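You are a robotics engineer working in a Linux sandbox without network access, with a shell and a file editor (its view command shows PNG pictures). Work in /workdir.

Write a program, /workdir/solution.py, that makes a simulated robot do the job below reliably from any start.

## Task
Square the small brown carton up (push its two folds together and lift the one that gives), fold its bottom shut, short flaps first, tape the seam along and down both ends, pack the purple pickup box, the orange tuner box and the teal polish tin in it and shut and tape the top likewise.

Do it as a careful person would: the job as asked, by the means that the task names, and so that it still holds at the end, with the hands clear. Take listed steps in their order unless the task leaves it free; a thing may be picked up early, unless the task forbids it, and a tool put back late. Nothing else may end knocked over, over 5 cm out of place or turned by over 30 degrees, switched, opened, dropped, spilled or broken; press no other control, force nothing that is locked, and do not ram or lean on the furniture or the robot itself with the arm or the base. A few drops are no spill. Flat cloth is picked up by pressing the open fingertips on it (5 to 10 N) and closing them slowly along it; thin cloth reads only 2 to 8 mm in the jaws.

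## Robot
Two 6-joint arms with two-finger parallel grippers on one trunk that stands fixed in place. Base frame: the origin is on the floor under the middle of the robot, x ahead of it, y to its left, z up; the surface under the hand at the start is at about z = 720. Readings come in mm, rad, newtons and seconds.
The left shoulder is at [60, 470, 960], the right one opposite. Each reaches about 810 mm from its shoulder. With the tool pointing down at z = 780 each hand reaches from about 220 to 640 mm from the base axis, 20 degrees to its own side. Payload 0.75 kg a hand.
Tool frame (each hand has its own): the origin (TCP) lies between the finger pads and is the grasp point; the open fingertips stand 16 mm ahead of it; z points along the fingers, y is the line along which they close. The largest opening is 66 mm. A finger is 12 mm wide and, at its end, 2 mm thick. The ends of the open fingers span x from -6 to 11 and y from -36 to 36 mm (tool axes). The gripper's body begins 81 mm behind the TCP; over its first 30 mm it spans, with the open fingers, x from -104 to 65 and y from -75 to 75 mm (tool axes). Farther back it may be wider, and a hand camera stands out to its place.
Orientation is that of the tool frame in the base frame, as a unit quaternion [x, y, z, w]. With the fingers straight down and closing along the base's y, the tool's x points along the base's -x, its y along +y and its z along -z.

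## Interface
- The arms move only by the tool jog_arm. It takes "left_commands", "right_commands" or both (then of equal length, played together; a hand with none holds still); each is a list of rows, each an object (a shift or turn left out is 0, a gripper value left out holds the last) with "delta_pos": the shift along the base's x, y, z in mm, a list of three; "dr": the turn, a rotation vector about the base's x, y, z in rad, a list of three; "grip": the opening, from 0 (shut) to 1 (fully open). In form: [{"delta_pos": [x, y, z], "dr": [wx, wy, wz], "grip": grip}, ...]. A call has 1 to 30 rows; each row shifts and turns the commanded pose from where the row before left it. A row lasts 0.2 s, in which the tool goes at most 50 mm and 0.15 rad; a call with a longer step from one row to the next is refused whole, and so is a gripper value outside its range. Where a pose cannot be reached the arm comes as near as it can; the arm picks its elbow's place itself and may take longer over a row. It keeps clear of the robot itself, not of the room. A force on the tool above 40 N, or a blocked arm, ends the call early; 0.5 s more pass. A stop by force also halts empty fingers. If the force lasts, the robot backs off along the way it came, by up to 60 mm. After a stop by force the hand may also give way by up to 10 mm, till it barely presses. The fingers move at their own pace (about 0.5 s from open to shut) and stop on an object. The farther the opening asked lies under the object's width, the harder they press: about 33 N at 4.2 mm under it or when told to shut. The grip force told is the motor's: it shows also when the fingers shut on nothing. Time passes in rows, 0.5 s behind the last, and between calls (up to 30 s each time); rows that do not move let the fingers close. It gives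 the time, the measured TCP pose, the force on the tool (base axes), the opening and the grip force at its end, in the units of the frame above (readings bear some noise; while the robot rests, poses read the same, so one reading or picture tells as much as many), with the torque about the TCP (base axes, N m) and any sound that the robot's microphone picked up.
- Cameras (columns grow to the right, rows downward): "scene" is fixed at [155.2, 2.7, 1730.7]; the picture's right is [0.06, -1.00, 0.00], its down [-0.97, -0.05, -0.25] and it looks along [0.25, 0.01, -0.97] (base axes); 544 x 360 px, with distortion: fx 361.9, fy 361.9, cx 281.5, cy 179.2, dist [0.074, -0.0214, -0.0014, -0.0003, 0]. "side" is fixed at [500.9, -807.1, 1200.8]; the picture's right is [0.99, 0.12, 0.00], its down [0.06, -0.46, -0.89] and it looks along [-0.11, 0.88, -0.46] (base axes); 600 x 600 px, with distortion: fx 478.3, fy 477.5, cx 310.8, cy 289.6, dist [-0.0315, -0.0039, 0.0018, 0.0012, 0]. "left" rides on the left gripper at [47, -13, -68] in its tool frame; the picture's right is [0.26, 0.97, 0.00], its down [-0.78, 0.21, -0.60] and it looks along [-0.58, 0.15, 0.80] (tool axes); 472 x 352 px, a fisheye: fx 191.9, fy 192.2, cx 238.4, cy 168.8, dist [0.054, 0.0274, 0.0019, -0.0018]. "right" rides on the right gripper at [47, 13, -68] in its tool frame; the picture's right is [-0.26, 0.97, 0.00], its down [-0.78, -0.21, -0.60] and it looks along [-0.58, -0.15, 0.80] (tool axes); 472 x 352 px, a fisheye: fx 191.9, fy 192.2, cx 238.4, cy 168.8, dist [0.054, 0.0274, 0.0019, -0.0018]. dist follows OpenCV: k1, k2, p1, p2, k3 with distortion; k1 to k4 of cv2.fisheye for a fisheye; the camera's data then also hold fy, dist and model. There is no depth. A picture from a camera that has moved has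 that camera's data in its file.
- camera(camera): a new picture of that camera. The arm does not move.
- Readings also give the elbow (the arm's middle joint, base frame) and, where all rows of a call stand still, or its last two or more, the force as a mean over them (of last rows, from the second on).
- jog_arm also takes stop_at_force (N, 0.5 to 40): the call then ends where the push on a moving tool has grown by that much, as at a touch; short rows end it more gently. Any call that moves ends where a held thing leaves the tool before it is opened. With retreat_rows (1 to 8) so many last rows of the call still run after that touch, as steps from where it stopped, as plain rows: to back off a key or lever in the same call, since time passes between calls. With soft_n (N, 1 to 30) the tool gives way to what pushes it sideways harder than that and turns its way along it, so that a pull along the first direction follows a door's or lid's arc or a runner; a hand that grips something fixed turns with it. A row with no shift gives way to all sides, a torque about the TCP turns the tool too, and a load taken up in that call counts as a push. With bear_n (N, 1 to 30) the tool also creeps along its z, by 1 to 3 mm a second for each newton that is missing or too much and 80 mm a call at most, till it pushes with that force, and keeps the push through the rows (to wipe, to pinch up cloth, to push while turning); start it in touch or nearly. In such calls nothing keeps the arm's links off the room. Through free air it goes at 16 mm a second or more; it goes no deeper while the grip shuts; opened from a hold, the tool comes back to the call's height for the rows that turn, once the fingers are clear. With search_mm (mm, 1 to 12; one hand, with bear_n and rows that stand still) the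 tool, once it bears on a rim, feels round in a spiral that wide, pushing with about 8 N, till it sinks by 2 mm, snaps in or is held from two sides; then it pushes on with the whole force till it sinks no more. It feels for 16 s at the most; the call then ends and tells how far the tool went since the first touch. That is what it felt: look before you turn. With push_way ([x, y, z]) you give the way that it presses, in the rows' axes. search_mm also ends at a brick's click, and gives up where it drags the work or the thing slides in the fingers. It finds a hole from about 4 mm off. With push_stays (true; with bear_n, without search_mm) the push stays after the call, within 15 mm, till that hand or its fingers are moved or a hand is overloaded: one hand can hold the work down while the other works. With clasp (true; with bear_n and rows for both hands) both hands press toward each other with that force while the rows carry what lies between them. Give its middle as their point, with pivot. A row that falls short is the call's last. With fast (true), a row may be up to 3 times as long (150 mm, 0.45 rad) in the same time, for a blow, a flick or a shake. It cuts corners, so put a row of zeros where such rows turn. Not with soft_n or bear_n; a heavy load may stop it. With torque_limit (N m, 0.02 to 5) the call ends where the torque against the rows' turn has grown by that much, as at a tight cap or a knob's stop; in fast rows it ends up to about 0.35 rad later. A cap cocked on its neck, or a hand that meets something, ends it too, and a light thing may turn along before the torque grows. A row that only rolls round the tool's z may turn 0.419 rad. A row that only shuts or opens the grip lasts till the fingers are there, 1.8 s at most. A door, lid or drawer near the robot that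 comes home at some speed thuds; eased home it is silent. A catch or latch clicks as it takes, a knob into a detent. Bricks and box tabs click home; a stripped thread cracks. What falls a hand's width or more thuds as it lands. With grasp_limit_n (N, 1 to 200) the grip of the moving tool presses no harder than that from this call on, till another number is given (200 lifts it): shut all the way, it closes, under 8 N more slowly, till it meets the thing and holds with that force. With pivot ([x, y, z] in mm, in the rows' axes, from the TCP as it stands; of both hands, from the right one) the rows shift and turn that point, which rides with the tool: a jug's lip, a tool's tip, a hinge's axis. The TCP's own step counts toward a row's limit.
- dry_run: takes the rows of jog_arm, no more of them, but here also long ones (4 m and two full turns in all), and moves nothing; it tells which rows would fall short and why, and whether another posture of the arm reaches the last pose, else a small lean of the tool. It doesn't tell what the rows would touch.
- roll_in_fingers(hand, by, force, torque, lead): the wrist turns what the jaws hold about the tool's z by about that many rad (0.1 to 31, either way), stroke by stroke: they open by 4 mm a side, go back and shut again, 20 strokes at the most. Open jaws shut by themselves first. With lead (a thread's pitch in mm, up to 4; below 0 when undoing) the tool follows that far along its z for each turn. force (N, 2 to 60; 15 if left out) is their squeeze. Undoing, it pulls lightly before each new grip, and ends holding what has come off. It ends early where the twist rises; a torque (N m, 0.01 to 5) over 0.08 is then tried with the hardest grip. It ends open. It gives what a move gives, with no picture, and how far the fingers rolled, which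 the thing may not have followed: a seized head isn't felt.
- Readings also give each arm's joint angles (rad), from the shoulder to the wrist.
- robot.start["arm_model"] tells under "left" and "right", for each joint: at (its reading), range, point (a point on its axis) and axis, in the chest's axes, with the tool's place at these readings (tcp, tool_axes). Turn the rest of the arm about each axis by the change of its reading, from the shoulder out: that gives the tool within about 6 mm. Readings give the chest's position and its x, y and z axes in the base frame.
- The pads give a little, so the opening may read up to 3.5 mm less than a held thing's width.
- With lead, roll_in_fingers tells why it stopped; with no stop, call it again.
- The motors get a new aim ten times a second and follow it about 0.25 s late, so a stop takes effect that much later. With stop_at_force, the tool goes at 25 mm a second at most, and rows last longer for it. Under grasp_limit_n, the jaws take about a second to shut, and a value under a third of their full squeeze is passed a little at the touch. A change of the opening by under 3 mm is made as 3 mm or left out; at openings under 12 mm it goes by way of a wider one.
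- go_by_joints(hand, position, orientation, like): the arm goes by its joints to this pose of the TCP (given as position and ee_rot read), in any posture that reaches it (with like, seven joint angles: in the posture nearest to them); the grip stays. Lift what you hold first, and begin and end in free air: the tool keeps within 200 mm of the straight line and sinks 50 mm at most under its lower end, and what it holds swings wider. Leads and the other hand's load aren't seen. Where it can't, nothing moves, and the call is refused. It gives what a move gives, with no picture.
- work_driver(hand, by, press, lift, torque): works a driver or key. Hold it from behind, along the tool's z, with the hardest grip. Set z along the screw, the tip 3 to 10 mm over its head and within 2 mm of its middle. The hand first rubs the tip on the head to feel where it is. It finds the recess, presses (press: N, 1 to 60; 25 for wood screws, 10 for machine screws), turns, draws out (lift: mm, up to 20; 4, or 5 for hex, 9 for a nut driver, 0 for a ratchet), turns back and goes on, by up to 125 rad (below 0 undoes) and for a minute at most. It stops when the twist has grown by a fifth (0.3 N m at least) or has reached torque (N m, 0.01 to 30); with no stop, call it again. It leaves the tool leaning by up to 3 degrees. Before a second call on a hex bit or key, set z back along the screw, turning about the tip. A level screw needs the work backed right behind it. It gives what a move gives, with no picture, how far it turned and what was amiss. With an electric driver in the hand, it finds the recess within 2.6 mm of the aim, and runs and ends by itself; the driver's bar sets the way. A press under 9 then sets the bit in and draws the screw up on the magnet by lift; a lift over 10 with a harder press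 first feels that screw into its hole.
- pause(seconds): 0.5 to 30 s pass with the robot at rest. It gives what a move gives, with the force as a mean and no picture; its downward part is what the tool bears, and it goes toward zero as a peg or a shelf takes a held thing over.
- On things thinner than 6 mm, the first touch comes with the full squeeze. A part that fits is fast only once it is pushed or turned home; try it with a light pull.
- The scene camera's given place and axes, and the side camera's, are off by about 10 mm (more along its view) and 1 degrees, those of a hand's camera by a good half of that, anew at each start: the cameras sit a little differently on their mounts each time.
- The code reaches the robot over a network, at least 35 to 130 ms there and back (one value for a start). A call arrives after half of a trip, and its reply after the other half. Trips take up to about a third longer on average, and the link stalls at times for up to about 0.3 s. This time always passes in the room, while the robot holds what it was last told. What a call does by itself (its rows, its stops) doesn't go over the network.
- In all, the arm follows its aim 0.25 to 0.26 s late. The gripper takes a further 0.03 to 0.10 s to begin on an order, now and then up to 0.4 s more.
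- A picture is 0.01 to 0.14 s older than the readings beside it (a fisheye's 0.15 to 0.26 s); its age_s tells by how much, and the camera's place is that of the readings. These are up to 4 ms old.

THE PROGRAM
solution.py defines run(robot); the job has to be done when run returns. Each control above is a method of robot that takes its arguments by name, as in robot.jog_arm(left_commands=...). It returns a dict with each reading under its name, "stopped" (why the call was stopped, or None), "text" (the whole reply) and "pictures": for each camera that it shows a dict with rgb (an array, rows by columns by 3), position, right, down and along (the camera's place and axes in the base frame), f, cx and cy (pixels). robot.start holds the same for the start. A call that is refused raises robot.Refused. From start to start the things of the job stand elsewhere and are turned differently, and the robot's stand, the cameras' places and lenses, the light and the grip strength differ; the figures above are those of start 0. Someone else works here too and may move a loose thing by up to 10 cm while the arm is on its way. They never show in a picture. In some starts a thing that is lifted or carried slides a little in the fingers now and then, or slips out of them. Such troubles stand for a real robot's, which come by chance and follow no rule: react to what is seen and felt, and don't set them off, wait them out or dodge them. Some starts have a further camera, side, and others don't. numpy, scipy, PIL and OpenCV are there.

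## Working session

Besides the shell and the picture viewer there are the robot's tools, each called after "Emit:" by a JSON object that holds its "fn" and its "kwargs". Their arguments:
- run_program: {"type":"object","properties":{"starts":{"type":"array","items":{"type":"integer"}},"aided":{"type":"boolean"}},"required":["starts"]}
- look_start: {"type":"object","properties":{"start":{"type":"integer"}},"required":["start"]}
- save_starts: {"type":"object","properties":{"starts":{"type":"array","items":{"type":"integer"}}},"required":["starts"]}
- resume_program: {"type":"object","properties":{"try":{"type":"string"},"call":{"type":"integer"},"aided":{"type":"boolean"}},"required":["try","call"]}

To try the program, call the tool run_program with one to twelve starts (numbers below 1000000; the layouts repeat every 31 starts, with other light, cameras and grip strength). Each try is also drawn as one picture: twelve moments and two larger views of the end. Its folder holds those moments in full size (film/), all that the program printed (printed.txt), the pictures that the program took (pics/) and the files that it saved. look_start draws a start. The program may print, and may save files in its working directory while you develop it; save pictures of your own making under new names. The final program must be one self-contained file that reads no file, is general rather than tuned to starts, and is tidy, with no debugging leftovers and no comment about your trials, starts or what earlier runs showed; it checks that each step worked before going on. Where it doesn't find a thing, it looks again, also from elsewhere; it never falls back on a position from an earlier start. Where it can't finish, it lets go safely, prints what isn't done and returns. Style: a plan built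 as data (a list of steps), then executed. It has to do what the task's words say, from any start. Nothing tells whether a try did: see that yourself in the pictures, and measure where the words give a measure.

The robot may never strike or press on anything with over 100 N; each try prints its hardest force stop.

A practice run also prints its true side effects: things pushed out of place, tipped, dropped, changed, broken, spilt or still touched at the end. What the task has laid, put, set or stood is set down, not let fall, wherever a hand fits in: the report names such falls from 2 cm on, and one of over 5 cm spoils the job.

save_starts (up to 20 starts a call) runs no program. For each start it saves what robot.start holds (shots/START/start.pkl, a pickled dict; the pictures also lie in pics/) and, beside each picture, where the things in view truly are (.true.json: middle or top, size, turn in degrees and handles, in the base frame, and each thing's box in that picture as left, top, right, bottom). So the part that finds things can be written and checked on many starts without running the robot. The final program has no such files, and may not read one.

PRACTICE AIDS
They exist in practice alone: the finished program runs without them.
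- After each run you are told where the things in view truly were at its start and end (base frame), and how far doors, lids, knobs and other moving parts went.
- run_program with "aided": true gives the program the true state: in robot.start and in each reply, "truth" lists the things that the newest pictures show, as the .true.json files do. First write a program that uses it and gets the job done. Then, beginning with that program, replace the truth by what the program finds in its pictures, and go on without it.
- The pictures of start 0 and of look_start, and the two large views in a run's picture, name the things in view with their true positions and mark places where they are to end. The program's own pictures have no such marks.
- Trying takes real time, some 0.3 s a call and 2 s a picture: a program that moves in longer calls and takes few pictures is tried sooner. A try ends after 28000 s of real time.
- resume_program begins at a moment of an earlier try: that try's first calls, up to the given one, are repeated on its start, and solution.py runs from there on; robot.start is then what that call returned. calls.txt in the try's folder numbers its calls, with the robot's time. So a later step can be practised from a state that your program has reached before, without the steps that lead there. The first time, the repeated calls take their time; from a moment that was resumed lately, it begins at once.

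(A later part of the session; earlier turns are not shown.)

Emit:
{"fn": "run_program", "kwargs": {"starts": [93,94,95,96,109,110,111,113,115,116,118,120], "aided": true}}

```text
start 93: the program ran to its end; ended at 1572 s after 888 calls; force stops 0; side effects: none; picture: runs/093_start93/film.png
truly, at the start (base frame, mm): small brown carton middle [357.0, -93.0, 722.0], turned -82.0 degrees; purple pickup box middle [366.0, 298.0, 749.0], turned 46.0 degrees; small brown carton inside top [313.0, -99.0, 793.0], turned -82.0 degrees; orange tuner box middle [431.0, 228.0, 751.0], turned 39.0 degrees; teal polish tin middle [496.0, 158.0, 754.0], turned 43.0 degrees; small brown carton left wall middle [352.0, -58.0, 728.0], turned to 2.0 degrees (shut 90.0, open 0.0); small brown carton left bottom flap middle [270.0, -70.0, 728.0], turned to 0.0 degrees (shut 90.0, open 0.0); small brown carton front bottom flap middle [271.0, -105.0, 722.0], turned to 0.0 degrees (shut 90.0, open 0.0); small brown carton left top flap middle [433.0, -46.0, 728.0], turned to 0.0 degrees (shut 90.0, open 0.0); small brown carton front top flap middle [442.0, -80.0, 722.0], turned to 0.0 degrees (shut 90.0, open 0.0); small brown carton back wall middle [377.0, -231.0, 731.0], turned to 178.0 degrees (shut 90.0, open 0.0); small brown carton back bottom flap middle [291.0, -243.0, 731.0], turned to 0.0 degrees (shut 90.0, open 0.0); order board middle [431.0, 228.0, 724.0], turned 43.0 degrees; small brown carton back top flap middle [462.0, -219.0, 731.0], turned to 0.0 degrees (shut 90.0, open 0.0); small brown carton right wall middle [382.0, -266.0, 724.0], turned to 2.0 degrees (shut 90.0, open 0.0); small brown carton right bottom flap middle [300.0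, -278.0, 724.0], turned to -0.0 degrees (shut 90.0, open 0.0)
truly, at the end (base frame, mm): small brown carton middle [338.0, -191.0, 772.0], turned 127.0 degrees; red tape gun middle [379.0, -551.0, 749.0], turned -35.0 degrees
truly, parts that move: small brown carton left wall turns from 90 (shut) to 0 (open) degrees: 2 at the start, 2 to 135 on the way, 87.3 at the end; small brown carton left bottom flap turns from 90 (shut) to 0 (open) degrees: 0 at the start, -4.5 to 125 on the way, 89.7 at the end; small brown carton front bottom flap turns from 90 (shut) to 0 (open) degrees: 0 at the start, 0 to 90.3 on the way, 90 at the end; small brown carton left top flap turns from 90 (shut) to 0 (open) degrees: 0 at the start, 0 to 125.5 on the way, 89.9 at the end; small brown carton front top flap turns from 90 (shut) to 0 (open) degrees: 0 at the start, -1.1 to 90.3 on the way, 90.2 at the end; small brown carton back wall turns from 90 (shut) to 0 (open) degrees: 178 at the start, 45 to 178 on the way, 92.7 at the end; small brown carton back bottom flap turns from 90 (shut) to 0 (open) degrees: 0 at the start, -0.9 to 90.3 on the way, 90 at the end; small brown carton back top flap turns from 90 (shut) to 0 (open) degrees: 0 at the start, -0.7 to 90.2 on the way, 90.2 at the end

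start 94: the program ran to its end; ended at 1699 s after 964 calls; force stops 0; side effects: none; picture: runs/093_start94/film.png
truly, at the start (base frame, mm): small brown carton middle [452.0, -95.0, 722.0], turned -93.0 degrees; purple pickup box middle [311.0, 111.0, 749.0], turned -176.0 degrees; small brown carton inside top [408.0, -92.0, 794.0], turned -93.0 degrees; orange tuner box middle [309.0, 206.0, 751.0], turned 177.0 degrees; teal polish tin middle [307.0, 301.0, 754.0], turned -179.0 degrees; small brown carton left bottom flap middle [372.0, -55.0, 728.0], turned to 0.0 degrees (shut 90.0, open 0.0); small brown carton front bottom flap middle [366.0, -90.0, 722.0], turned to -0.0 degrees (shut 90.0, open 0.0); order board middle [309.0, 206.0, 724.0], turned -179.0 degrees; small brown carton left wall middle [454.0, -60.0, 728.0], turned to 2.0 degrees (shut 90.0, open 0.0); small brown carton back bottom flap middle [359.0, -230.0, 731.0], turned to 0.0 degrees (shut 90.0, open 0.0); small brown carton back wall middle [445.0, -234.0, 731.0], turned to 178.0 degrees (shut 90.0, open 0.0); small brown carton right bottom flap middle [361.0, -265.0, 724.0], turned to -0.0 degrees (shut 90.0, open 0.0); small brown carton left top flap middle [537.0, -64.0, 728.0], turned to 0.0 degrees (shut 90.0, open 0.0); small brown carton front top flap middle [539.0, -99.0, 722.0], turned to -0.0 degrees (shut 90.0, open 0.0); small brown carton right wall middle [443.0, -270.0, 724.0], turned to 2.0 degrees (shut 90.0, open 0.0); small brown carton back top flap middle [531.0, -239.0, 731.0], turned to 0.0 degrees (shut 90.0, open 0.0)
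truly, at the end (base frame, mm): small brown carton middle [327.0, -191.0, 772.0], turned 127.0 degrees; red tape gun middle [440.0, -490.0, 749.0], turned 12.0 degrees
truly, parts that move: small brown carton left bottom flap turns from 90 (shut) to 0 (open) degrees: 0 at the start, -4.3 to 125 on the way, 89.7 at the end; small brown carton front bottom flap turns from 90 (shut) to 0 (open) degrees: -0 at the start, -0 to 90.4 on the way, 90 at the end; small brown carton left wall turns from 90 (shut) to 0 (open) degrees: 2 at the start, 2 to 135 on the way, 88.3 at the end; small brown carton back bottom flap turns from 90 (shut) to 0 (open) degrees: 0 at the start, -0.7 to 90.3 on the way, 90 at the end; small brown carton back wall turns from 90 (shut) to 0 (open) degrees: 178 at the start, 45 to 178 on the way, 91.7 at the end; small brown carton right bottom flap turns from 90 (shut) to 0 (open) degrees: -0 at the start, -4.9 to 121 on the way, 89.7 at the end; small brown carton left top flap turns from 90 (shut) to 0 (open) degrees: 0 at the start, 0 to 125 on the way, 90 at the end; small brown carton front top flap turns from 90 (shut) to 0 (open) degrees: -0 at the start, -1.4 to 90.3 on the way, 90 at the end

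start 95: the program ran to its end; ended at 1838 s after 1086 calls; force stops 0; side effects: none; picture: runs/093_start95/film.png
truly, at the start (base frame, mm): small brown carton middle [508.0, -153.0, 722.0], turned -134.0 degrees; purple pickup box middle [534.0, 310.0, 749.0], turned 31.0 degrees; small brown carton inside top [476.0, -122.0, 793.0], turned -134.0 degrees; orange tuner box middle [579.0, 226.0, 751.0], turned 24.0 degrees; teal polish tin middle [624.0, 142.0, 754.0], turned 28.0 degrees; small brown carton back wall middle [412.0, -254.0, 731.0], turned to 178.0 degrees (shut 90.0, open 0.0); small brown carton back bottom flap middle [349.0, -194.0, 731.0], turned to 0.0 degrees (shut 90.0, open 0.0); small brown carton right bottom flap middle [328.0, -223.0, 724.0], turned to -0.0 degrees (shut 90.0, open 0.0); small brown carton back top flap middle [475.0, -313.0, 731.0], turned to 0.0 degrees (shut 90.0, open 0.0); small brown carton front bottom flap middle [446.0, -93.0, 722.0], turned to 0.0 degrees (shut 90.0, open 0.0); small brown carton left wall middle [533.0, -127.0, 728.0], turned to 2.0 degrees (shut 90.0, open 0.0); small brown carton left bottom flap middle [473.0, -70.0, 728.0], turned to 0.0 degrees (shut 90.0, open 0.0); small brown carton front top flap middle [571.0, -212.0, 722.0], turned to 0.0 degrees (shut 90.0, open 0.0); small brown carton left top flap middle [592.0, -184.0, 728.0], turned to 0.0 degrees (shut 90.0, open 0.0); order board middle [579.0, 226.0, 724.0], turned 28.0 degrees; red tape gun middle [489.0, -509.0, 749.0], turned -5.0 degrees
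truly, at the end (base frame, mm): small brown carton middle [327.0, -196.0, 772.0], turned 128.0 degrees; small brown carton inside top [383.0, -152.0, 728.0], turned 128.0 degrees; red tape gun middle [478.0, -490.0, 749.0], turned 13.0 degrees
truly, parts that move: small brown carton back wall turns from 90 (shut) to 0 (open) degrees: 178 at the start, 45 to 178 on the way, 92.3 at the end; small brown carton back bottom flap turns from 90 (shut) to 0 (open) degrees: 0 at the start, -1.4 to 90.3 on the way, 90 at the end; small brown carton right bottom flap turns from 90 (shut) to 0 (open) degrees: -0 at the start, -4.9 to 116.4 on the way, 89.7 at the end; small brown carton back top flap turns from 90 (shut) to 0 (open) degrees: 0 at the start, -0.5 to 90.4 on the way, 90.3 at the end; small brown carton front bottom flap turns from 90 (shut) to 0 (open) degrees: 0 at the start, 0 to 90.3 on the way, 90 at the end; small brown carton left wall turns from 90 (shut) to 0 (open) degrees: 2 at the start, 2 to 135 on the way, 87.7 at the end; small brown carton left bottom flap turns from 90 (shut) to 0 (open) degrees: 0 at the start, -4.7 to 123.8 on the way, 89.7 at the end; small brown carton front top flap turns from 90 (shut) to 0 (open) degrees: 0 at the start, -4.8 to 90.3 on the way, 90.2 at the end

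start 96: the program ran to its end; ended at 1618 s after 894 calls; force stops 0; side effects: teal polish tin was let fall 2 cm into its place; picture: runs/093_start96/film.png
truly, at the start (base frame, mm): small brown carton middle [373.0, -180.0, 722.0], turned -89.0 degrees; purple pickup box middle [289.0, 46.0, 749.0], turned 128.0 degrees; small brown carton inside top [328.0, -181.0, 793.0], turned -89.0 degrees; orange tuner box middle [367.0, 101.0, 751.0], turned 121.0 degrees; teal polish tin middle [444.0, 156.0, 754.0], turned 125.0 degrees; order board middle [367.0, 101.0, 724.0], turned 125.0 degrees; small brown carton back wall middle [376.0, -320.0, 731.0], turned to 178.0 degrees (shut 90.0, open 0.0); small brown carton back top flap middle [462.0, -318.0, 731.0], turned to 0.0 degrees (shut 90.0, open 0.0); small brown carton front top flap middle [459.0, -178.0, 722.0], turned to 0.0 degrees (shut 90.0, open 0.0); small brown carton left wall middle [372.0, -145.0, 728.0], turned to 2.0 degrees (shut 90.0, open 0.0); small brown carton left top flap middle [454.0, -143.0, 728.0], turned to 0.0 degrees (shut 90.0, open 0.0); small brown carton right wall middle [376.0, -355.0, 724.0], turned to 2.0 degrees (shut 90.0, open 0.0); small brown carton right top flap middle [459.0, -353.0, 724.0], turned to -0.0 degrees (shut 90.0, open 0.0); small brown carton back bottom flap middle [289.0, -321.0, 731.0], turned to 0.0 degrees (shut 90.0, open 0.0); small brown carton front bottom flap middle [286.0, -182.0, 722.0], turned to 0.0 degrees (shut 90.0, open 0.0); small brown carton left bottom flap middle [289.0, -146.0, 728.0], turned to 0.0 degrees (shut 90.0, open 0.0)
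truly, at the end (base frame, mm): small brown carton middle [331.0, -199.0, 772.0], turned 128.0 degrees; red tape gun middle [373.0, -553.0, 749.0], turned 22.0 degrees
truly, parts that move: small brown carton back wall turns from 90 (shut) to 0 (open) degrees: 178 at the start, 45 to 178 on the way, 92.7 at the end; small brown carton back top flap turns from 90 (shut) to 0 (open) degrees: 0 at the start, -1 to 90.3 on the way, 90.3 at the end; small brown carton front top flap turns from 90 (shut) to 0 (open) degrees: 0 at the start, -1.6 to 90.3 on the way, 90.2 at the end; small brown carton left wall turns from 90 (shut) to 0 (open) degrees: 2 at the start, 2 to 135 on the way, 87.3 at the end; small brown carton left top flap turns from 90 (shut) to 0 (open) degrees: 0 at the start, 0 to 124.9 on the way, 90 at the end; small brown carton right wall turns from 90 (shut) to 0 (open) degrees: 2 at the start, 2 to 135 on the way, 87.3 at the end; small brown carton right top flap turns from 90 (shut) to 0 (open) degrees: -0 at the start, -2.5 to 113.1 on the way, 90 at the end; small brown carton back bottom flap turns from 90 (shut) to 0 (open) degrees: 0 at the start, 0 to 90.3 on the way, 90 at the end

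start 109: the program ran to its end; ended at 1702 s after 918 calls; force stops 0; side effects: none; picture: runs/093_start109/film.png
truly, at the start (base frame, mm): small brown carton middle [460.0, -22.0, 722.0], turned -107.0 degrees; purple pickup box middle [445.0, 209.0, 749.0], turned 95.0 degrees; small brown carton inside top [417.0, -9.0, 793.0], turned -107.0 degrees; orange tuner box middle [540.0, 212.0, 751.0], turned 88.0 degrees; teal polish tin middle [635.0, 216.0, 754.0], turned 92.0 degrees; small brown carton back bottom flap middle [336.0, -130.0, 731.0], turned to 0.0 degrees (shut 90.0, open 0.0); small brown carton right bottom flap middle [330.0, -165.0, 724.0], turned to -0.0 degrees (shut 90.0, open 0.0); small brown carton front bottom flap middle [377.0, 3.0, 722.0], turned to 0.0 degrees (shut 90.0, open 0.0); small brown carton left bottom flap middle [391.0, 36.0, 728.0], turned to 0.0 degrees (shut 90.0, open 0.0); small brown carton back wall middle [419.0, -156.0, 731.0], turned to 178.0 degrees (shut 90.0, open 0.0); small brown carton left wall middle [470.0, 12.0, 728.0], turned to 2.0 degrees (shut 90.0, open 0.0); order board middle [540.0, 212.0, 724.0], turned 92.0 degrees; small brown carton back top flap middle [501.0, -181.0, 731.0], turned to 0.0 degrees (shut 90.0, open 0.0); small brown carton front top flap middle [542.0, -47.0, 722.0], turned to 0.0 degrees (shut 90.0, open 0.0); small brown carton left top flap middle [549.0, -13.0, 728.0], turned to 0.0 degrees (shut 90.0, open 0.0); red tape gun middle [394.0, -403.0, 749.0], turned 11.0 degrees
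truly, at the end (base frame, mm): small brown carton middle [343.0, -194.0, 772.0], turned 128.0 degrees; red tape gun middle [390.0, -379.0, 749.0], turned 32.0 degrees
truly, parts that move: small brown carton back bottom flap turns from 90 (shut) to 0 (open) degrees: 0 at the start, -1.3 to 90.3 on the way, 90 at the end; small brown carton right bottom flap turns from 90 (shut) to 0 (open) degrees: -0 at the start, -5.1 to 121.1 on the way, 89.7 at the end; small brown carton front bottom flap turns from 90 (shut) to 0 (open) degrees: 0 at the start, 0 to 90.4 on the way, 90 at the end; small brown carton left bottom flap turns from 90 (shut) to 0 (open) degrees: 0 at the start, -4.6 to 124.2 on the way, 89.7 at the end; small brown carton back wall turns from 90 (shut) to 0 (open) degrees: 178 at the start, 45 to 178 on the way, 92.7 at the end; small brown carton left wall turns from 90 (shut) to 0 (open) degrees: 2 at the start, 2 to 135 on the way, 87.3 at the end; small brown carton back top flap turns from 90 (shut) to 0 (open) degrees: 0 at the start, -1.7 to 90.3 on the way, 90.3 at the end; small brown carton front top flap turns from 90 (shut) to 0 (open) degrees: 0 at the start, -1.7 to 90.3 on the way, 90.2 at the end

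start 110: the program ran to its end; ended at 705 s after 380 calls; force stops 0; side effects: none; picture: runs/093_start110/film.png
truly, at the start (base frame, mm): purple pickup box middle [298.0, 127.0, 749.0], turned 118.0 degrees; small brown carton inside top [432.0, -177.0, 793.0], turned 129.0 degrees; orange tuner box middle [385.0, 166.0, 751.0], turned 111.0 degrees; teal polish tin middle [471.0, 206.0, 754.0], turned 115.0 degrees; small brown carton left wall middle [419.0, -232.0, 728.0], turned to 2.0 degrees (shut 90.0, open 0.0); small brown carton left top flap middle [356.0, -284.0, 728.0], turned to 0.0 degrees (shut 90.0, open 0.0); small brown carton front top flap middle [330.0, -260.0, 722.0], turned to 0.0 degrees (shut 90.0, open 0.0); small brown carton left bottom flap middle [483.0, -180.0, 728.0], turned to 0.0 degrees (shut 90.0, open 0.0); small brown carton front bottom flap middle [464.0, -150.0, 722.0], turned to 0.0 degrees (shut 90.0, open 0.0); small brown carton back wall middle [308.0, -97.0, 731.0], turned to 178.0 degrees (shut 90.0, open 0.0); small brown carton back top flap middle [242.0, -152.0, 731.0], turned to 0.0 degrees (shut 90.0, open 0.0); small brown carton back bottom flap middle [375.0, -42.0, 731.0], turned to 0.0 degrees (shut 90.0, open 0.0); small brown carton right wall middle [286.0, -69.0, 724.0], turned to 2.0 degrees (shut 90.0, open 0.0); small brown carton right top flap middle [222.0, -122.0, 724.0], turned to -0.0 degrees (shut 90.0, open 0.0); small brown carton right bottom flap middle [350.0, -17.0, 724.0], turned to -0.0 degrees (shut 90.0, open 0.0); order board middle [385.0, 166.0, 724.0], turned 115.0 degrees
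truly, at the end (base frame, mm): small brown carton middle [437.0, -84.0, 841.0], turned 135.0 degrees; purple pickup box middle [294.0, 132.0, 749.0], turned 116.0 degrees; small brown carton inside top [386.0, -135.0, 886.0], turned 135.0 degrees; orange tuner box middle [382.0, 169.0, 751.0], turned 109.0 degrees; teal polish tin middle [469.0, 207.0, 754.0], turned 113.0 degrees; red tape gun middle [375.0, -549.0, 749.0], turned 20.0 degrees; small brown carton back bottom flap middle [330.0, -182.0, 928.0], turned to -1.5 degrees (shut 90.0, open 0.0); small brown carton left bottom flap middle [438.0, -184.0, 903.0], turned to 65.2 degrees (shut 90.0, open 0.0); small brown carton back wall middle [331.0, -181.0, 841.0], turned to 92.8 degrees (shut 90.0, open 0.0)
truly, parts that move: small brown carton left wall turns from 90 (shut) to 0 (open) degrees: 2 at the start, 2 to 135 on the way, 87.2 at the end; small brown carton left top flap turns from 90 (shut) to 0 (open) degrees: 0 at the start, 0 to 0.4 on the way, 0.3 at the end; small brown carton front top flap turns from 90 (shut) to 0 (open) degrees: 0 at the start, -0.2 to 2.8 on the way, 0.5 at the end; small brown carton left bottom flap turns from 90 (shut) to 0 (open) degrees: 0 at the start, -3.7 to 114.8 on the way, 65.2 at the end; small brown carton front bottom flap turns from 90 (shut) to 0 (open) degrees: 0 at the start, -18.7 to 0.9 on the way, -5.7 at the end; small brown carton back wall turns from 90 (shut) to 0 (open) degrees: 178 at the start, 45 to 178 on the way, 92.8 at the end; small brown carton back top flap turns from 90 (shut) to 0 (open) degrees: 0 at the start, 0 to 1.7 on the way, 1.6 at the end; small brown carton back bottom flap turns from 90 (shut) to 0 (open) degrees: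 0 at the start, -12.4 to 1 on the way, -1.5 at the end

start 111: the program ran to its end; ended at 1616 s after 888 calls; force stops 0; side effects: none; picture: runs/093_start111/film.png
truly, at the start (base frame, mm): small brown carton middle [448.0, -109.0, 722.0], turned -104.0 degrees; purple pickup box middle [551.0, 174.0, 749.0], turned -96.0 degrees; small brown carton inside top [405.0, -98.0, 793.0], turned -104.0 degrees; orange tuner box middle [457.0, 189.0, 751.0], turned -103.0 degrees; teal polish tin middle [363.0, 205.0, 754.0], turned -99.0 degrees; order board middle [457.0, 189.0, 724.0], turned -99.0 degrees; small brown carton back bottom flap middle [330.0, -223.0, 731.0], turned to 0.0 degrees (shut 90.0, open 0.0); small brown carton front bottom flap middle [364.0, -88.0, 722.0], turned to 0.0 degrees (shut 90.0, open 0.0); small brown carton left bottom flap middle [377.0, -55.0, 728.0], turned to 0.0 degrees (shut 90.0, open 0.0); small brown carton right bottom flap middle [325.0, -258.0, 724.0], turned to -0.0 degrees (shut 90.0, open 0.0); small brown carton back wall middle [413.0, -245.0, 731.0], turned to 178.0 degrees (shut 90.0, open 0.0); small brown carton left wall middle [457.0, -75.0, 728.0], turned to 2.0 degrees (shut 90.0, open 0.0); small brown carton right wall middle [405.0, -279.0, 724.0], turned to 2.0 degrees (shut 90.0, open 0.0); small brown carton back top flap middle [497.0, -266.0, 731.0], turned to 0.0 degrees (shut 90.0, open 0.0); small brown carton front top flap middle [532.0, -130.0, 722.0], turned to 0.0 degrees (shut 90.0, open 0.0); small brown carton left top flap middle [536.0, -95.0, 728.0], turned to 0.0 degrees (shut 90.0, open 0.0)
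truly, at the end (base frame, mm): small brown carton middle [338.0, -194.0, 772.0], turned 129.0 degrees; red tape gun middle [452.0, -488.0, 749.0], turned 10.0 degrees
truly, parts that move: small brown carton back bottom flap turns from 90 (shut) to 0 (open) degrees: 0 at the start, -1.4 to 90.3 on the way, 90 at the end; small brown carton front bottom flap turns from 90 (shut) to 0 (open) degrees: 0 at the start, 0 to 90.4 on the way, 90 at the end; small brown carton left bottom flap turns from 90 (shut) to 0 (open) degrees: 0 at the start, -3.7 to 124.5 on the way, 89.7 at the end; small brown carton right bottom flap turns from 90 (shut) to 0 (open) degrees: -0 at the start, -5.2 to 121.6 on the way, 89.7 at the end; small brown carton back wall turns from 90 (shut) to 0 (open) degrees: 178 at the start, 45 to 178 on the way, 92.7 at the end; small brown carton left wall turns from 90 (shut) to 0 (open) degrees: 2 at the start, 2 to 135 on the way, 87.3 at the end; small brown carton right wall turns from 90 (shut) to 0 (open) degrees: 2 at the start, 2 to 135 on the way, 87.3 at the end; small brown carton back top flap turns from 90 (shut) to 0 (open) degrees: 0 at the start, -2.1 to 90.3 on the way, 90.3 at the end

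start 113: the program ran to its end; ended at 1569 s after 894 calls; force stops 0; side effects: none; picture: runs/093_start113/film.png
truly, at the start (base frame, mm): small brown carton middle [410.0, -100.0, 722.0], turned -107.0 degrees; purple pickup box middle [380.0, 343.0, 749.0], turned 54.0 degrees; small brown carton inside top [368.0, -87.0, 793.0], turned -107.0 degrees; orange tuner box middle [455.0, 284.0, 751.0], turned 47.0 degrees; teal polish tin middle [529.0, 224.0, 754.0], turned 51.0 degrees; small brown carton left bottom flap middle [342.0, -42.0, 728.0], turned to 0.0 degrees (shut 90.0, open 0.0); small brown carton front bottom flap middle [328.0, -74.0, 722.0], turned to 0.0 degrees (shut 90.0, open 0.0); small brown carton left wall middle [421.0, -67.0, 728.0], turned to 2.0 degrees (shut 90.0, open 0.0); small brown carton back bottom flap middle [286.0, -208.0, 731.0], turned to 0.0 degrees (shut 90.0, open 0.0); small brown carton back wall middle [369.0, -234.0, 731.0], turned to 178.0 degrees (shut 90.0, open 0.0); small brown carton left top flap middle [499.0, -91.0, 728.0], turned to 0.0 degrees (shut 90.0, open 0.0); small brown carton front top flap middle [493.0, -126.0, 722.0], turned to 0.0 degrees (shut 90.0, open 0.0); order board middle [455.0, 284.0, 724.0], turned 51.0 degrees; small brown carton back top flap middle [451.0, -259.0, 731.0], turned to 0.0 degrees (shut 90.0, open 0.0)
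truly, at the end (base frame, mm): small brown carton middle [329.0, -192.0, 772.0], turned 129.0 degrees; red tape gun middle [458.0, -474.0, 749.0], turned -25.0 degrees
truly, parts that move: small brown carton left bottom flap turns from 90 (shut) to 0 (open) degrees: 0 at the start, -3.5 to 124.5 on the way, 89.7 at the end; small brown carton front bottom flap turns from 90 (shut) to 0 (open) degrees: 0 at the start, 0 to 90.3 on the way, 90 at the end; small brown carton left wall turns from 90 (shut) to 0 (open) degrees: 2 at the start, 2 to 135 on the way, 88.9 at the end; small brown carton back bottom flap turns from 90 (shut) to 0 (open) degrees: 0 at the start, -1.5 to 90.3 on the way, 90 at the end; small brown carton back wall turns from 90 (shut) to 0 (open) degrees: 178 at the start, 45 to 178 on the way, 91.1 at the end; small brown carton left top flap turns from 90 (shut) to 0 (open) degrees: 0 at the start, 0 to 123.7 on the way, 90 at the end; small brown carton front top flap turns from 90 (shut) to 0 (open) degrees: 0 at the start, -1.3 to 90.3 on the way, 90.2 at the end; small brown carton back top flap turns from 90 (shut) to 0 (open) degrees: 0 at the start, -0.8 to 90.4 on the way, 90.3 at the end

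start 115: the program ran to its end; ended at 1650 s after 898 calls; force stops 0; side effects: none; picture: runs/093_start115/film.png
truly, at the start (base frame, mm): purple pickup box middle [604.0, 149.0, 749.0], turned -140.0 degrees; small brown carton inside top [425.0, -99.0, 793.0], turned -115.0 degrees; orange tuner box middle [547.0, 225.0, 751.0], turned -147.0 degrees; teal polish tin middle [490.0, 300.0, 754.0], turned -143.0 degrees; small brown carton back bottom flap middle [329.0, -208.0, 731.0], turned to 0.0 degrees (shut 90.0, open 0.0); small brown carton front bottom flap middle [387.0, -81.0, 722.0], turned to 0.0 degrees (shut 90.0, open 0.0); small brown carton left bottom flap middle [406.0, -51.0, 728.0], turned to 0.0 degrees (shut 90.0, open 0.0); small brown carton back wall middle [407.0, -244.0, 731.0], turned to 178.0 degrees (shut 90.0, open 0.0); small brown carton left wall middle [480.0, -85.0, 728.0], turned to 2.0 degrees (shut 90.0, open 0.0); small brown carton right bottom flap middle [318.0, -242.0, 724.0], turned to -0.0 degrees (shut 90.0, open 0.0); small brown carton right wall middle [392.0, -276.0, 724.0], turned to 2.0 degrees (shut 90.0, open 0.0); small brown carton back top flap middle [485.0, -280.0, 731.0], turned to 0.0 degrees (shut 90.0, open 0.0); small brown carton front top flap middle [544.0, -153.0, 722.0], turned to 0.0 degrees (shut 90.0, open 0.0); small brown carton left top flap middle [555.0, -120.0, 728.0], turned to 0.0 degrees (shut 90.0, open 0.0); small brown carton right top flap middle [467.0, -311.0, 724.0], turned to -0.0 degrees (shut 90.0, open 0.0); order board middle [547.0, 225.0, 724.0], turned -143.0 degrees
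truly, at the end (base frame, mm): small brown carton middle [331.0, -195.0, 772.0], turned 129.0 degrees; red tape gun middle [471.0, -464.0, 749.0], turned 20.0 degrees
truly, parts that move: small brown carton back bottom flap turns from 90 (shut) to 0 (open) degrees: 0 at the start, -0.6 to 90.3 on the way, 90 at the end; small brown carton front bottom flap turns from 90 (shut) to 0 (open) degrees: 0 at the start, 0 to 90.3 on the way, 90 at the end; small brown carton left bottom flap turns from 90 (shut) to 0 (open) degrees: 0 at the start, -4.7 to 124.6 on the way, 89.7 at the end; small brown carton back wall turns from 90 (shut) to 0 (open) degrees: 178 at the start, 45 to 178 on the way, 92.7 at the end; small brown carton left wall turns from 90 (shut) to 0 (open) degrees: 2 at the start, 2 to 135 on the way, 87.3 at the end; small brown carton right bottom flap turns from 90 (shut) to 0 (open) degrees: -0 at the start, -5.1 to 121.7 on the way, 89.7 at the end; small brown carton right wall turns from 90 (shut) to 0 (open) degrees: 2 at the start, 2 to 135 on the way, 87.3 at the end; small brown carton back top flap turns from 90 (shut) to 0 (open) degrees: 0 at the start, -3.5 to 90.3 on the way, 90.3 at the end

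start 116: the program ran to its end; ended at 1518 s after 799 calls; force stops 1, the hardest at 40 N; side effects: none; picture: runs/093_start116/film.png
truly, at the start (base frame, mm): small brown carton middle [413.0, -207.0, 722.0], turned -103.0 degrees; purple pickup box middle [481.0, 12.0, 749.0], turned -161.0 degrees; small brown carton inside top [370.0, -197.0, 793.0], turned -103.0 degrees; orange tuner box middle [454.0, 103.0, 751.0], turned -168.0 degrees; teal polish tin middle [427.0, 194.0, 754.0], turned -164.0 degrees; order board middle [454.0, 103.0, 724.0], turned -164.0 degrees; small brown carton back bottom flap middle [298.0, -325.0, 731.0], turned to 0.0 degrees (shut 90.0, open 0.0); small brown carton back wall middle [383.0, -344.0, 731.0], turned to 178.0 degrees (shut 90.0, open 0.0); small brown carton front bottom flap middle [329.0, -188.0, 722.0], turned to 0.0 degrees (shut 90.0, open 0.0); small brown carton left bottom flap middle [340.0, -155.0, 728.0], turned to 0.0 degrees (shut 90.0, open 0.0); small brown carton left wall middle [421.0, -173.0, 728.0], turned to 2.0 degrees (shut 90.0, open 0.0); small brown carton back top flap middle [467.0, -363.0, 731.0], turned to 0.0 degrees (shut 90.0, open 0.0); small brown carton front top flap middle [497.0, -226.0, 722.0], turned to 0.0 degrees (shut 90.0, open 0.0); small brown carton left top flap middle [501.0, -191.0, 728.0], turned to 0.0 degrees (shut 90.0, open 0.0); red tape gun middle [372.0, -564.0, 749.0], turned 21.0 degrees
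truly, at the end (base frame, mm): small brown carton middle [309.0, -208.0, 772.0], turned 105.0 degrees; purple pickup box middle [403.0, -250.0, 747.0], turned 14.0 degrees; small brown carton inside top [378.0, -189.0, 728.0], turned 105.0 degrees; orange tuner box middle [364.0, -112.0, 750.0], turned -159.0 degrees; teal polish tin middle [405.0, -175.0, 748.0], turned 152.0 degrees; red tape gun middle [373.0, -556.0, 749.0], turned 23.0 degrees; small brown carton left top flap middle [395.0, -255.0, 820.0], turned to 87.8 degrees (shut 90.0, open 0.0); small brown carton front top flap middle [322.0, -204.0, 856.0], turned to 22.1 degrees (shut 90.0, open 0.0); small brown carton left wall middle [406.0, -289.0, 772.0], turned to 87.3 degrees (shut 90.0, open 0.0)
truly, parts that move: small brown carton back bottom flap turns from 90 (shut) to 0 (open) degrees: 0 at the start, -1.5 to 90.3 on the way, 90 at the end; small brown carton back wall turns from 90 (shut) to 0 (open) degrees: 178 at the start, 45 to 178 on the way, 92.7 at the end; small brown carton front bottom flap turns from 90 (shut) to 0 (open) degrees: 0 at the start, -0.1 to 90.3 on the way, 90 at the end; small brown carton left bottom flap turns from 90 (shut) to 0 (open) degrees: 0 at the start, -4 to 124.2 on the way, 89.7 at the end; small brown carton left wall turns from 90 (shut) to 0 (open) degrees: 2 at the start, 2 to 135 on the way, 87.3 at the end; small brown carton back top flap turns from 90 (shut) to 0 (open) degrees: 0 at the start, -2.7 to 49.3 on the way, 24.3 at the end; small brown carton front top flap turns from 90 (shut) to 0 (open) degrees: 0 at the start, -2.3 to 45.7 on the way, 22.1 at the end; small brown carton left top flap turns from 90 (shut) to 0 (open) degrees: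 0 at the start, -0.4 to 124.3 on the way, 87.8 at the end

start 118: the program ran to its end; ended at 1756 s after 1020 calls; force stops 0; side effects: none; picture: runs/093_start118/film.png
truly, at the start (base frame, mm): small brown carton middle [439.0, -120.0, 722.0], turned -58.0 degrees; purple pickup box middle [420.0, 182.0, 749.0], turned 122.0 degrees; small brown carton inside top [401.0, -143.0, 793.0], turned -58.0 degrees; orange tuner box middle [503.0, 229.0, 751.0], turned 115.0 degrees; teal polish tin middle [586.0, 275.0, 754.0], turned 119.0 degrees; order board middle [503.0, 229.0, 724.0], turned 119.0 degrees; small brown carton left bottom flap middle [350.0, -133.0, 728.0], turned to 0.0 degrees (shut 90.0, open 0.0); small brown carton front bottom flap middle [365.0, -165.0, 722.0], turned to 0.0 degrees (shut 90.0, open 0.0); small brown carton left wall middle [420.0, -90.0, 728.0], turned to 2.0 degrees (shut 90.0, open 0.0); small brown carton back bottom flap middle [439.0, -284.0, 731.0], turned to 0.0 degrees (shut 90.0, open 0.0); small brown carton left top flap middle [490.0, -46.0, 728.0], turned to 0.0 degrees (shut 90.0, open 0.0); small brown carton back wall middle [512.0, -239.0, 731.0], turned to 178.0 degrees (shut 90.0, open 0.0); small brown carton front top flap middle [512.0, -74.0, 722.0], turned to 0.0 degrees (shut 90.0, open 0.0); small brown carton back top flap middle [586.0, -193.0, 731.0], turned to 0.0 degrees (shut 90.0, open 0.0); small brown carton right top flap middle [601.0, -225.0, 724.0], turned to -0.0 degrees (shut 90.0, open 0.0)
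truly, at the end (base frame, mm): small brown carton middle [334.0, -190.0, 772.0], turned 129.0 degrees; small brown carton inside top [390.0, -145.0, 728.0], turned 129.0 degrees; red tape gun middle [450.0, -524.0, 749.0], turned 7.0 degrees
truly, parts that move: small brown carton left bottom flap turns from 90 (shut) to 0 (open) degrees: 0 at the start, -4 to 124.6 on the way, 89.7 at the end; small brown carton front bottom flap turns from 90 (shut) to 0 (open) degrees: 0 at the start, 0 to 90.3 on the way, 90 at the end; small brown carton left wall turns from 90 (shut) to 0 (open) degrees: 2 at the start, 2 to 135 on the way, 87.3 at the end; small brown carton back bottom flap turns from 90 (shut) to 0 (open) degrees: 0 at the start, -2.2 to 90.3 on the way, 90 at the end; small brown carton left top flap turns from 90 (shut) to 0 (open) degrees: 0 at the start, 0 to 125.1 on the way, 90 at the end; small brown carton back wall turns from 90 (shut) to 0 (open) degrees: 178 at the start, 45 to 178 on the way, 92.7 at the end; small brown carton front top flap turns from 90 (shut) to 0 (open) degrees: 0 at the start, -4.1 to 90.3 on the way, 90.3 at the end; small brown carton back top flap turns from 90 (shut) to 0 (open) degrees: 0 at the start, -0.2 to 90.3 on the way, 90.3 at the end

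start 120: the program ran to its end; ended at 1025 s after 586 calls; force stops 0; side effects: none; picture: runs/093_start120/film.png
truly, at the start (base frame, mm): small brown carton middle [401.0, -125.0, 722.0], turned -102.0 degrees; purple pickup box middle [515.0, 130.0, 749.0], turned 154.0 degrees; small brown carton inside top [357.0, -116.0, 793.0], turned -102.0 degrees; orange tuner box middle [561.0, 213.0, 751.0], turned 147.0 degrees; teal polish tin middle [607.0, 296.0, 754.0], turned 151.0 degrees; small brown carton back wall middle [373.0, -262.0, 731.0], turned to 178.0 degrees (shut 90.0, open 0.0); small brown carton back top flap middle [458.0, -279.0, 731.0], turned to 0.0 degrees (shut 90.0, open 0.0); small brown carton right wall middle [366.0, -297.0, 724.0], turned to 2.0 degrees (shut 90.0, open 0.0); small brown carton front top flap middle [486.0, -142.0, 722.0], turned to 0.0 degrees (shut 90.0, open 0.0); small brown carton right top flap middle [447.0, -313.0, 724.0], turned to -0.0 degrees (shut 90.0, open 0.0); small brown carton left wall middle [408.0, -91.0, 728.0], turned to 2.0 degrees (shut 90.0, open 0.0); small brown carton back bottom flap middle [288.0, -245.0, 731.0], turned to 0.0 degrees (shut 90.0, open 0.0); small brown carton left top flap middle [489.0, -107.0, 728.0], turned to 0.0 degrees (shut 90.0, open 0.0); small brown carton right bottom flap middle [285.0, -280.0, 724.0], turned to -0.0 degrees (shut 90.0, open 0.0); small brown carton front bottom flap middle [316.0, -108.0, 722.0], turned to 0.0 degrees (shut 90.0, open 0.0); small brown carton left bottom flap middle [327.0, -74.0, 728.0], turned to 0.0 degrees (shut 90.0, open 0.0)
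truly, at the end (base frame, mm): small brown carton middle [359.0, -243.0, 772.0], turned 126.0 degrees; purple pickup box middle [335.0, 39.0, 740.0], turned -131.0 degrees; small brown carton inside top [417.0, -200.0, 728.0], turned 126.0 degrees; orange tuner box middle [561.0, 213.0, 751.0], turned 147.0 degrees; teal polish tin middle [607.0, 296.0, 754.0], turned 151.0 degrees; small brown carton front top flap middle [359.0, -243.0, 859.0], turned to 0.2 degrees (shut 90.0, open 0.0); red tape gun middle [469.0, -491.0, 749.0], turned 24.0 degrees; small brown carton left top flap middle [479.0, -284.0, 855.0], turned to 0.0 degrees (shut 90.0, open 0.0)
truly, parts that move: small brown carton back wall turns from 90 (shut) to 0 (open) degrees: 178 at the start, 45 to 178 on the way, 92.7 at the end; small brown carton back top flap turns from 90 (shut) to 0 (open) degrees: 0 at the start, -0.7 to 5.8 on the way, 0.3 at the end; small brown carton right wall turns from 90 (shut) to 0 (open) degrees: 2 at the start, 2 to 135 on the way, 87.3 at the end; small brown carton front top flap turns from 90 (shut) to 0 (open) degrees: 0 at the start, -4.4 to 1.4 on the way, 0.2 at the end; small brown carton right top flap turns from 90 (shut) to 0 (open) degrees: -0 at the start, -0.1 to -0 on the way, 0 at the end; small brown carton left wall turns from 90 (shut) to 0 (open) degrees: 2 at the start, 2 to 135 on the way, 87.3 at the end; small brown carton back bottom flap turns from 90 (shut) to 0 (open) degrees: 0 at the start, -0.6 to 90.3 on the way, 90.2 at the end; small brown carton left top flap turns from 90 (shut) to 0 (open) degrees: 0 at the start, 0 to 0 on the way, 0 at the end
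```

```bash
cd /workdir; ls; ls runs 2>/dev/null | tail -20; cat tools/first.sh; wc -l src/*.py
```

```text
__pycache__
b.sh
bak_src_082
bak_src_083
bak_src_087
build.sh
dev
final.sh
mk.sh
pics
runs
shots
solution.py
src
src_bak_063
start0
tools
view
092_start114
092_start117
092_start120
092_start67
092_start71
092_start73
092_start97
092_start99
093_start109
093_start110
093_start111
093_start113
093_start115
093_start116
093_start118
093_start120
093_start93
093_start94
093_start95
093_start96
#!/bin/bash
# for each start of the newest run (or run $1): the last step reached and the first troubles
cd /workdir; N=${1:-$(ls runs | tail -1 | cut -d_ -f1)}
for R in runs/${N}_*; do echo "# $R: $(grep -E '^[0-9]+ == ' $R/log.txt | tail -1 | cut -c1-90)"; grep -E -m${M:-4} -B${B:-0} "TROUBLE|REFUSED|thud|Traceback|^[0-9]+ (letting|[a-z ]+: )" $R/log.txt | grep -v "^--" | cut -c1-${W:-200}; done
    90 src/a_geometry.py
   362 src/b_arm.py
   256 src/c_vision.py
   268 src/d_things.py
   271 src/e_sight.py
   220 src/f_job.py
   263 src/g_square.py
   195 src/h_flaps.py
   342 src/i_tape.py
   256 src/j_pack.py
   109 src/k_fallen.py
    85 src/y_plan.py
   136 src/z_dev.py
  2853 total
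```

```bash
cd /workdir; M=8 W=220 tools/first.sh 093 2>&1 | head -120
```

```text
# runs/093_start109: 918 == end t1702 cpu163 [(544, 'purple pickup box'), (694, 'purple pickup box'), (694, 'or
# runs/093_start110: 317 == 4 fold the long bottom flaps t638
320 fold the long bottom flaps: the right hand has no room for its next move
320 TROUBLE [('fold_long_flaps', 1901), ('take_stance', 1836), ('reach', 1348)] 
335 fold the long bottom flaps: the right hand has no room for its next move
335 TROUBLE [('fold_long_flaps', 1901), ('take_stance', 1836), ('reach', 1348)] 
350 fold the long bottom flaps: the right hand has no room for its next move
350 TROUBLE [('fold_long_flaps', 1901), ('take_stance', 1836), ('reach', 1348)] 
365 fold the long bottom flaps: the right hand has no room for its next move
365 TROUBLE [('fold_long_flaps', 1901), ('take_stance', 1836), ('reach', 1348)] 
# runs/093_start111: 888 == end t1616 cpu141 [(500, 'purple pickup box'), (647, 'purple pickup box'), (647, 'or
# runs/093_start113: 894 == end t1569 cpu136 [(651, 'teal polish tin'), (665, 'purple pickup box'), (665, 'oran
# runs/093_start115: 898 == end t1649 cpu139 [(508, 'purple pickup box'), (659, 'purple pickup box'), (659, 'or
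# runs/093_start116: 709 == 12 fold the long top flaps t1367
79 square the carton up: a pose was out of reach
79 TROUBLE [('square_up', 1604), ('lay_out', 1594), ('drag', 1546), ('settle', 375)] 
107 square the carton up: a pose was out of reach
107 TROUBLE [('square_up', 1604), ('lay_out', 1594), ('drag', 1548), ('release', 388)] 
479 pack the purple box: stopped in row 7 (left hand): the arm was blocked; the commanded pose is now the measured one
479 TROUBLE [('pack', 2501), ('pass_on', 2457), ('move', 361), ('send', 356)] 
486 letting go: a pose was out of reach
730 fold the long top flaps: stopped in row 2 (left hand): the force on the tool passed its limit at 40 N (the readings are from after the stop); the commanded pose is now the measured one
# runs/093_start118: 1020 == end t1756 cpu169 [(527, 'purple pickup box'), (704, 'teal polish tin'), (705, 'tea
585 pack the orange box: stopped in row 7 (right hand): the held thing left the tool; the commanded pose is now the measured one
585 TROUBLE [('pack', 2508), ('move', 361), ('send', 356)] [(527, 'purple pickup box')]
708 pack the tin: the tin has moved
708 TROUBLE [('pack', 2506), ('pick', 2399), ('check', 1391)] [(527, 'purple pickup box'), (704, 'teal polish tin'), (705, 'teal polish tin')]
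# runs/093_start120: 418 == 8 pack the purple box t812
346 tape the bottom: the roller is not where it should be on the carton
346 TROUBLE [('tape', 2261), ('tape_second_half', 2203), ('lay', 2176), ('roll', 2142)] 
496 pack the purple box: the purple box has moved
496 TROUBLE [('pack', 2506), ('pick', 2399), ('check', 1391)] 
521 pack the purple box: the purple box has moved
521 TROUBLE [('pack', 2506), ('pick', 2399), ('check', 1391)] 
546 pack the purple box: the purple box has moved
546 TROUBLE [('pack', 2506), ('pick', 2399), ('check', 1391)] 
# runs/093_start93: 888 == end t1571 cpu136 [(492, 'purple pickup box'), (496, 'purple pickup box'), (633, 'te
# runs/093_start94: 964 == end t1698 cpu163 [(514, 'purple pickup box'), (666, 'purple pickup box'), (666, 'or
716 fold the long top flaps: a pose was out of reach
716 TROUBLE [('fold_long_flaps', 1906), ('follow', 1844), ('move', 361), ('send', 356)] [(514, 'purple pickup box'), (666, 'purple pickup box'), (666, 'orange tuner box'), (666, 'teal polish tin')]
748 fold the long top flaps: a pose was out of reach
748 TROUBLE [('fold_long_flaps', 1906), ('follow', 1844), ('move', 361), ('send', 356)] [(514, 'purple pickup box'), (666, 'purple pickup box'), (666, 'orange tuner box'), (666, 'teal polish tin'), (724, 'orange tuner bo
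# runs/093_start95: 1086 == end t1838 cpu186 [(581, 'purple pickup box'), (698, 'teal polish tin'), (699, 'tea
132 stand it on end: a pose was out of reach
132 TROUBLE [('stand_up', 1672), ('settle', 375), ('move', 361), ('send', 356)] 
153 stand it on end: a pose was out of reach
153 TROUBLE [('stand_up', 1672), ('settle', 375), ('move', 361), ('send', 356)] 
174 stand it on end: a pose was out of reach
174 TROUBLE [('stand_up', 1672), ('settle', 375), ('move', 361), ('send', 356)] 
180 letting go: a pose was out of reach
702 pack the tin: the tin has moved
# runs/093_start96: 894 == end t1618 cpu140 [(512, 'purple pickup box'), (654, 'teal polish tin'), (668, 'purp
386 tape the bottom: a pose was out of reach
386 TROUBLE [('tape', 2262), ('lift_off', 2218), ('park', 1342), ('go', 1337)] 
```

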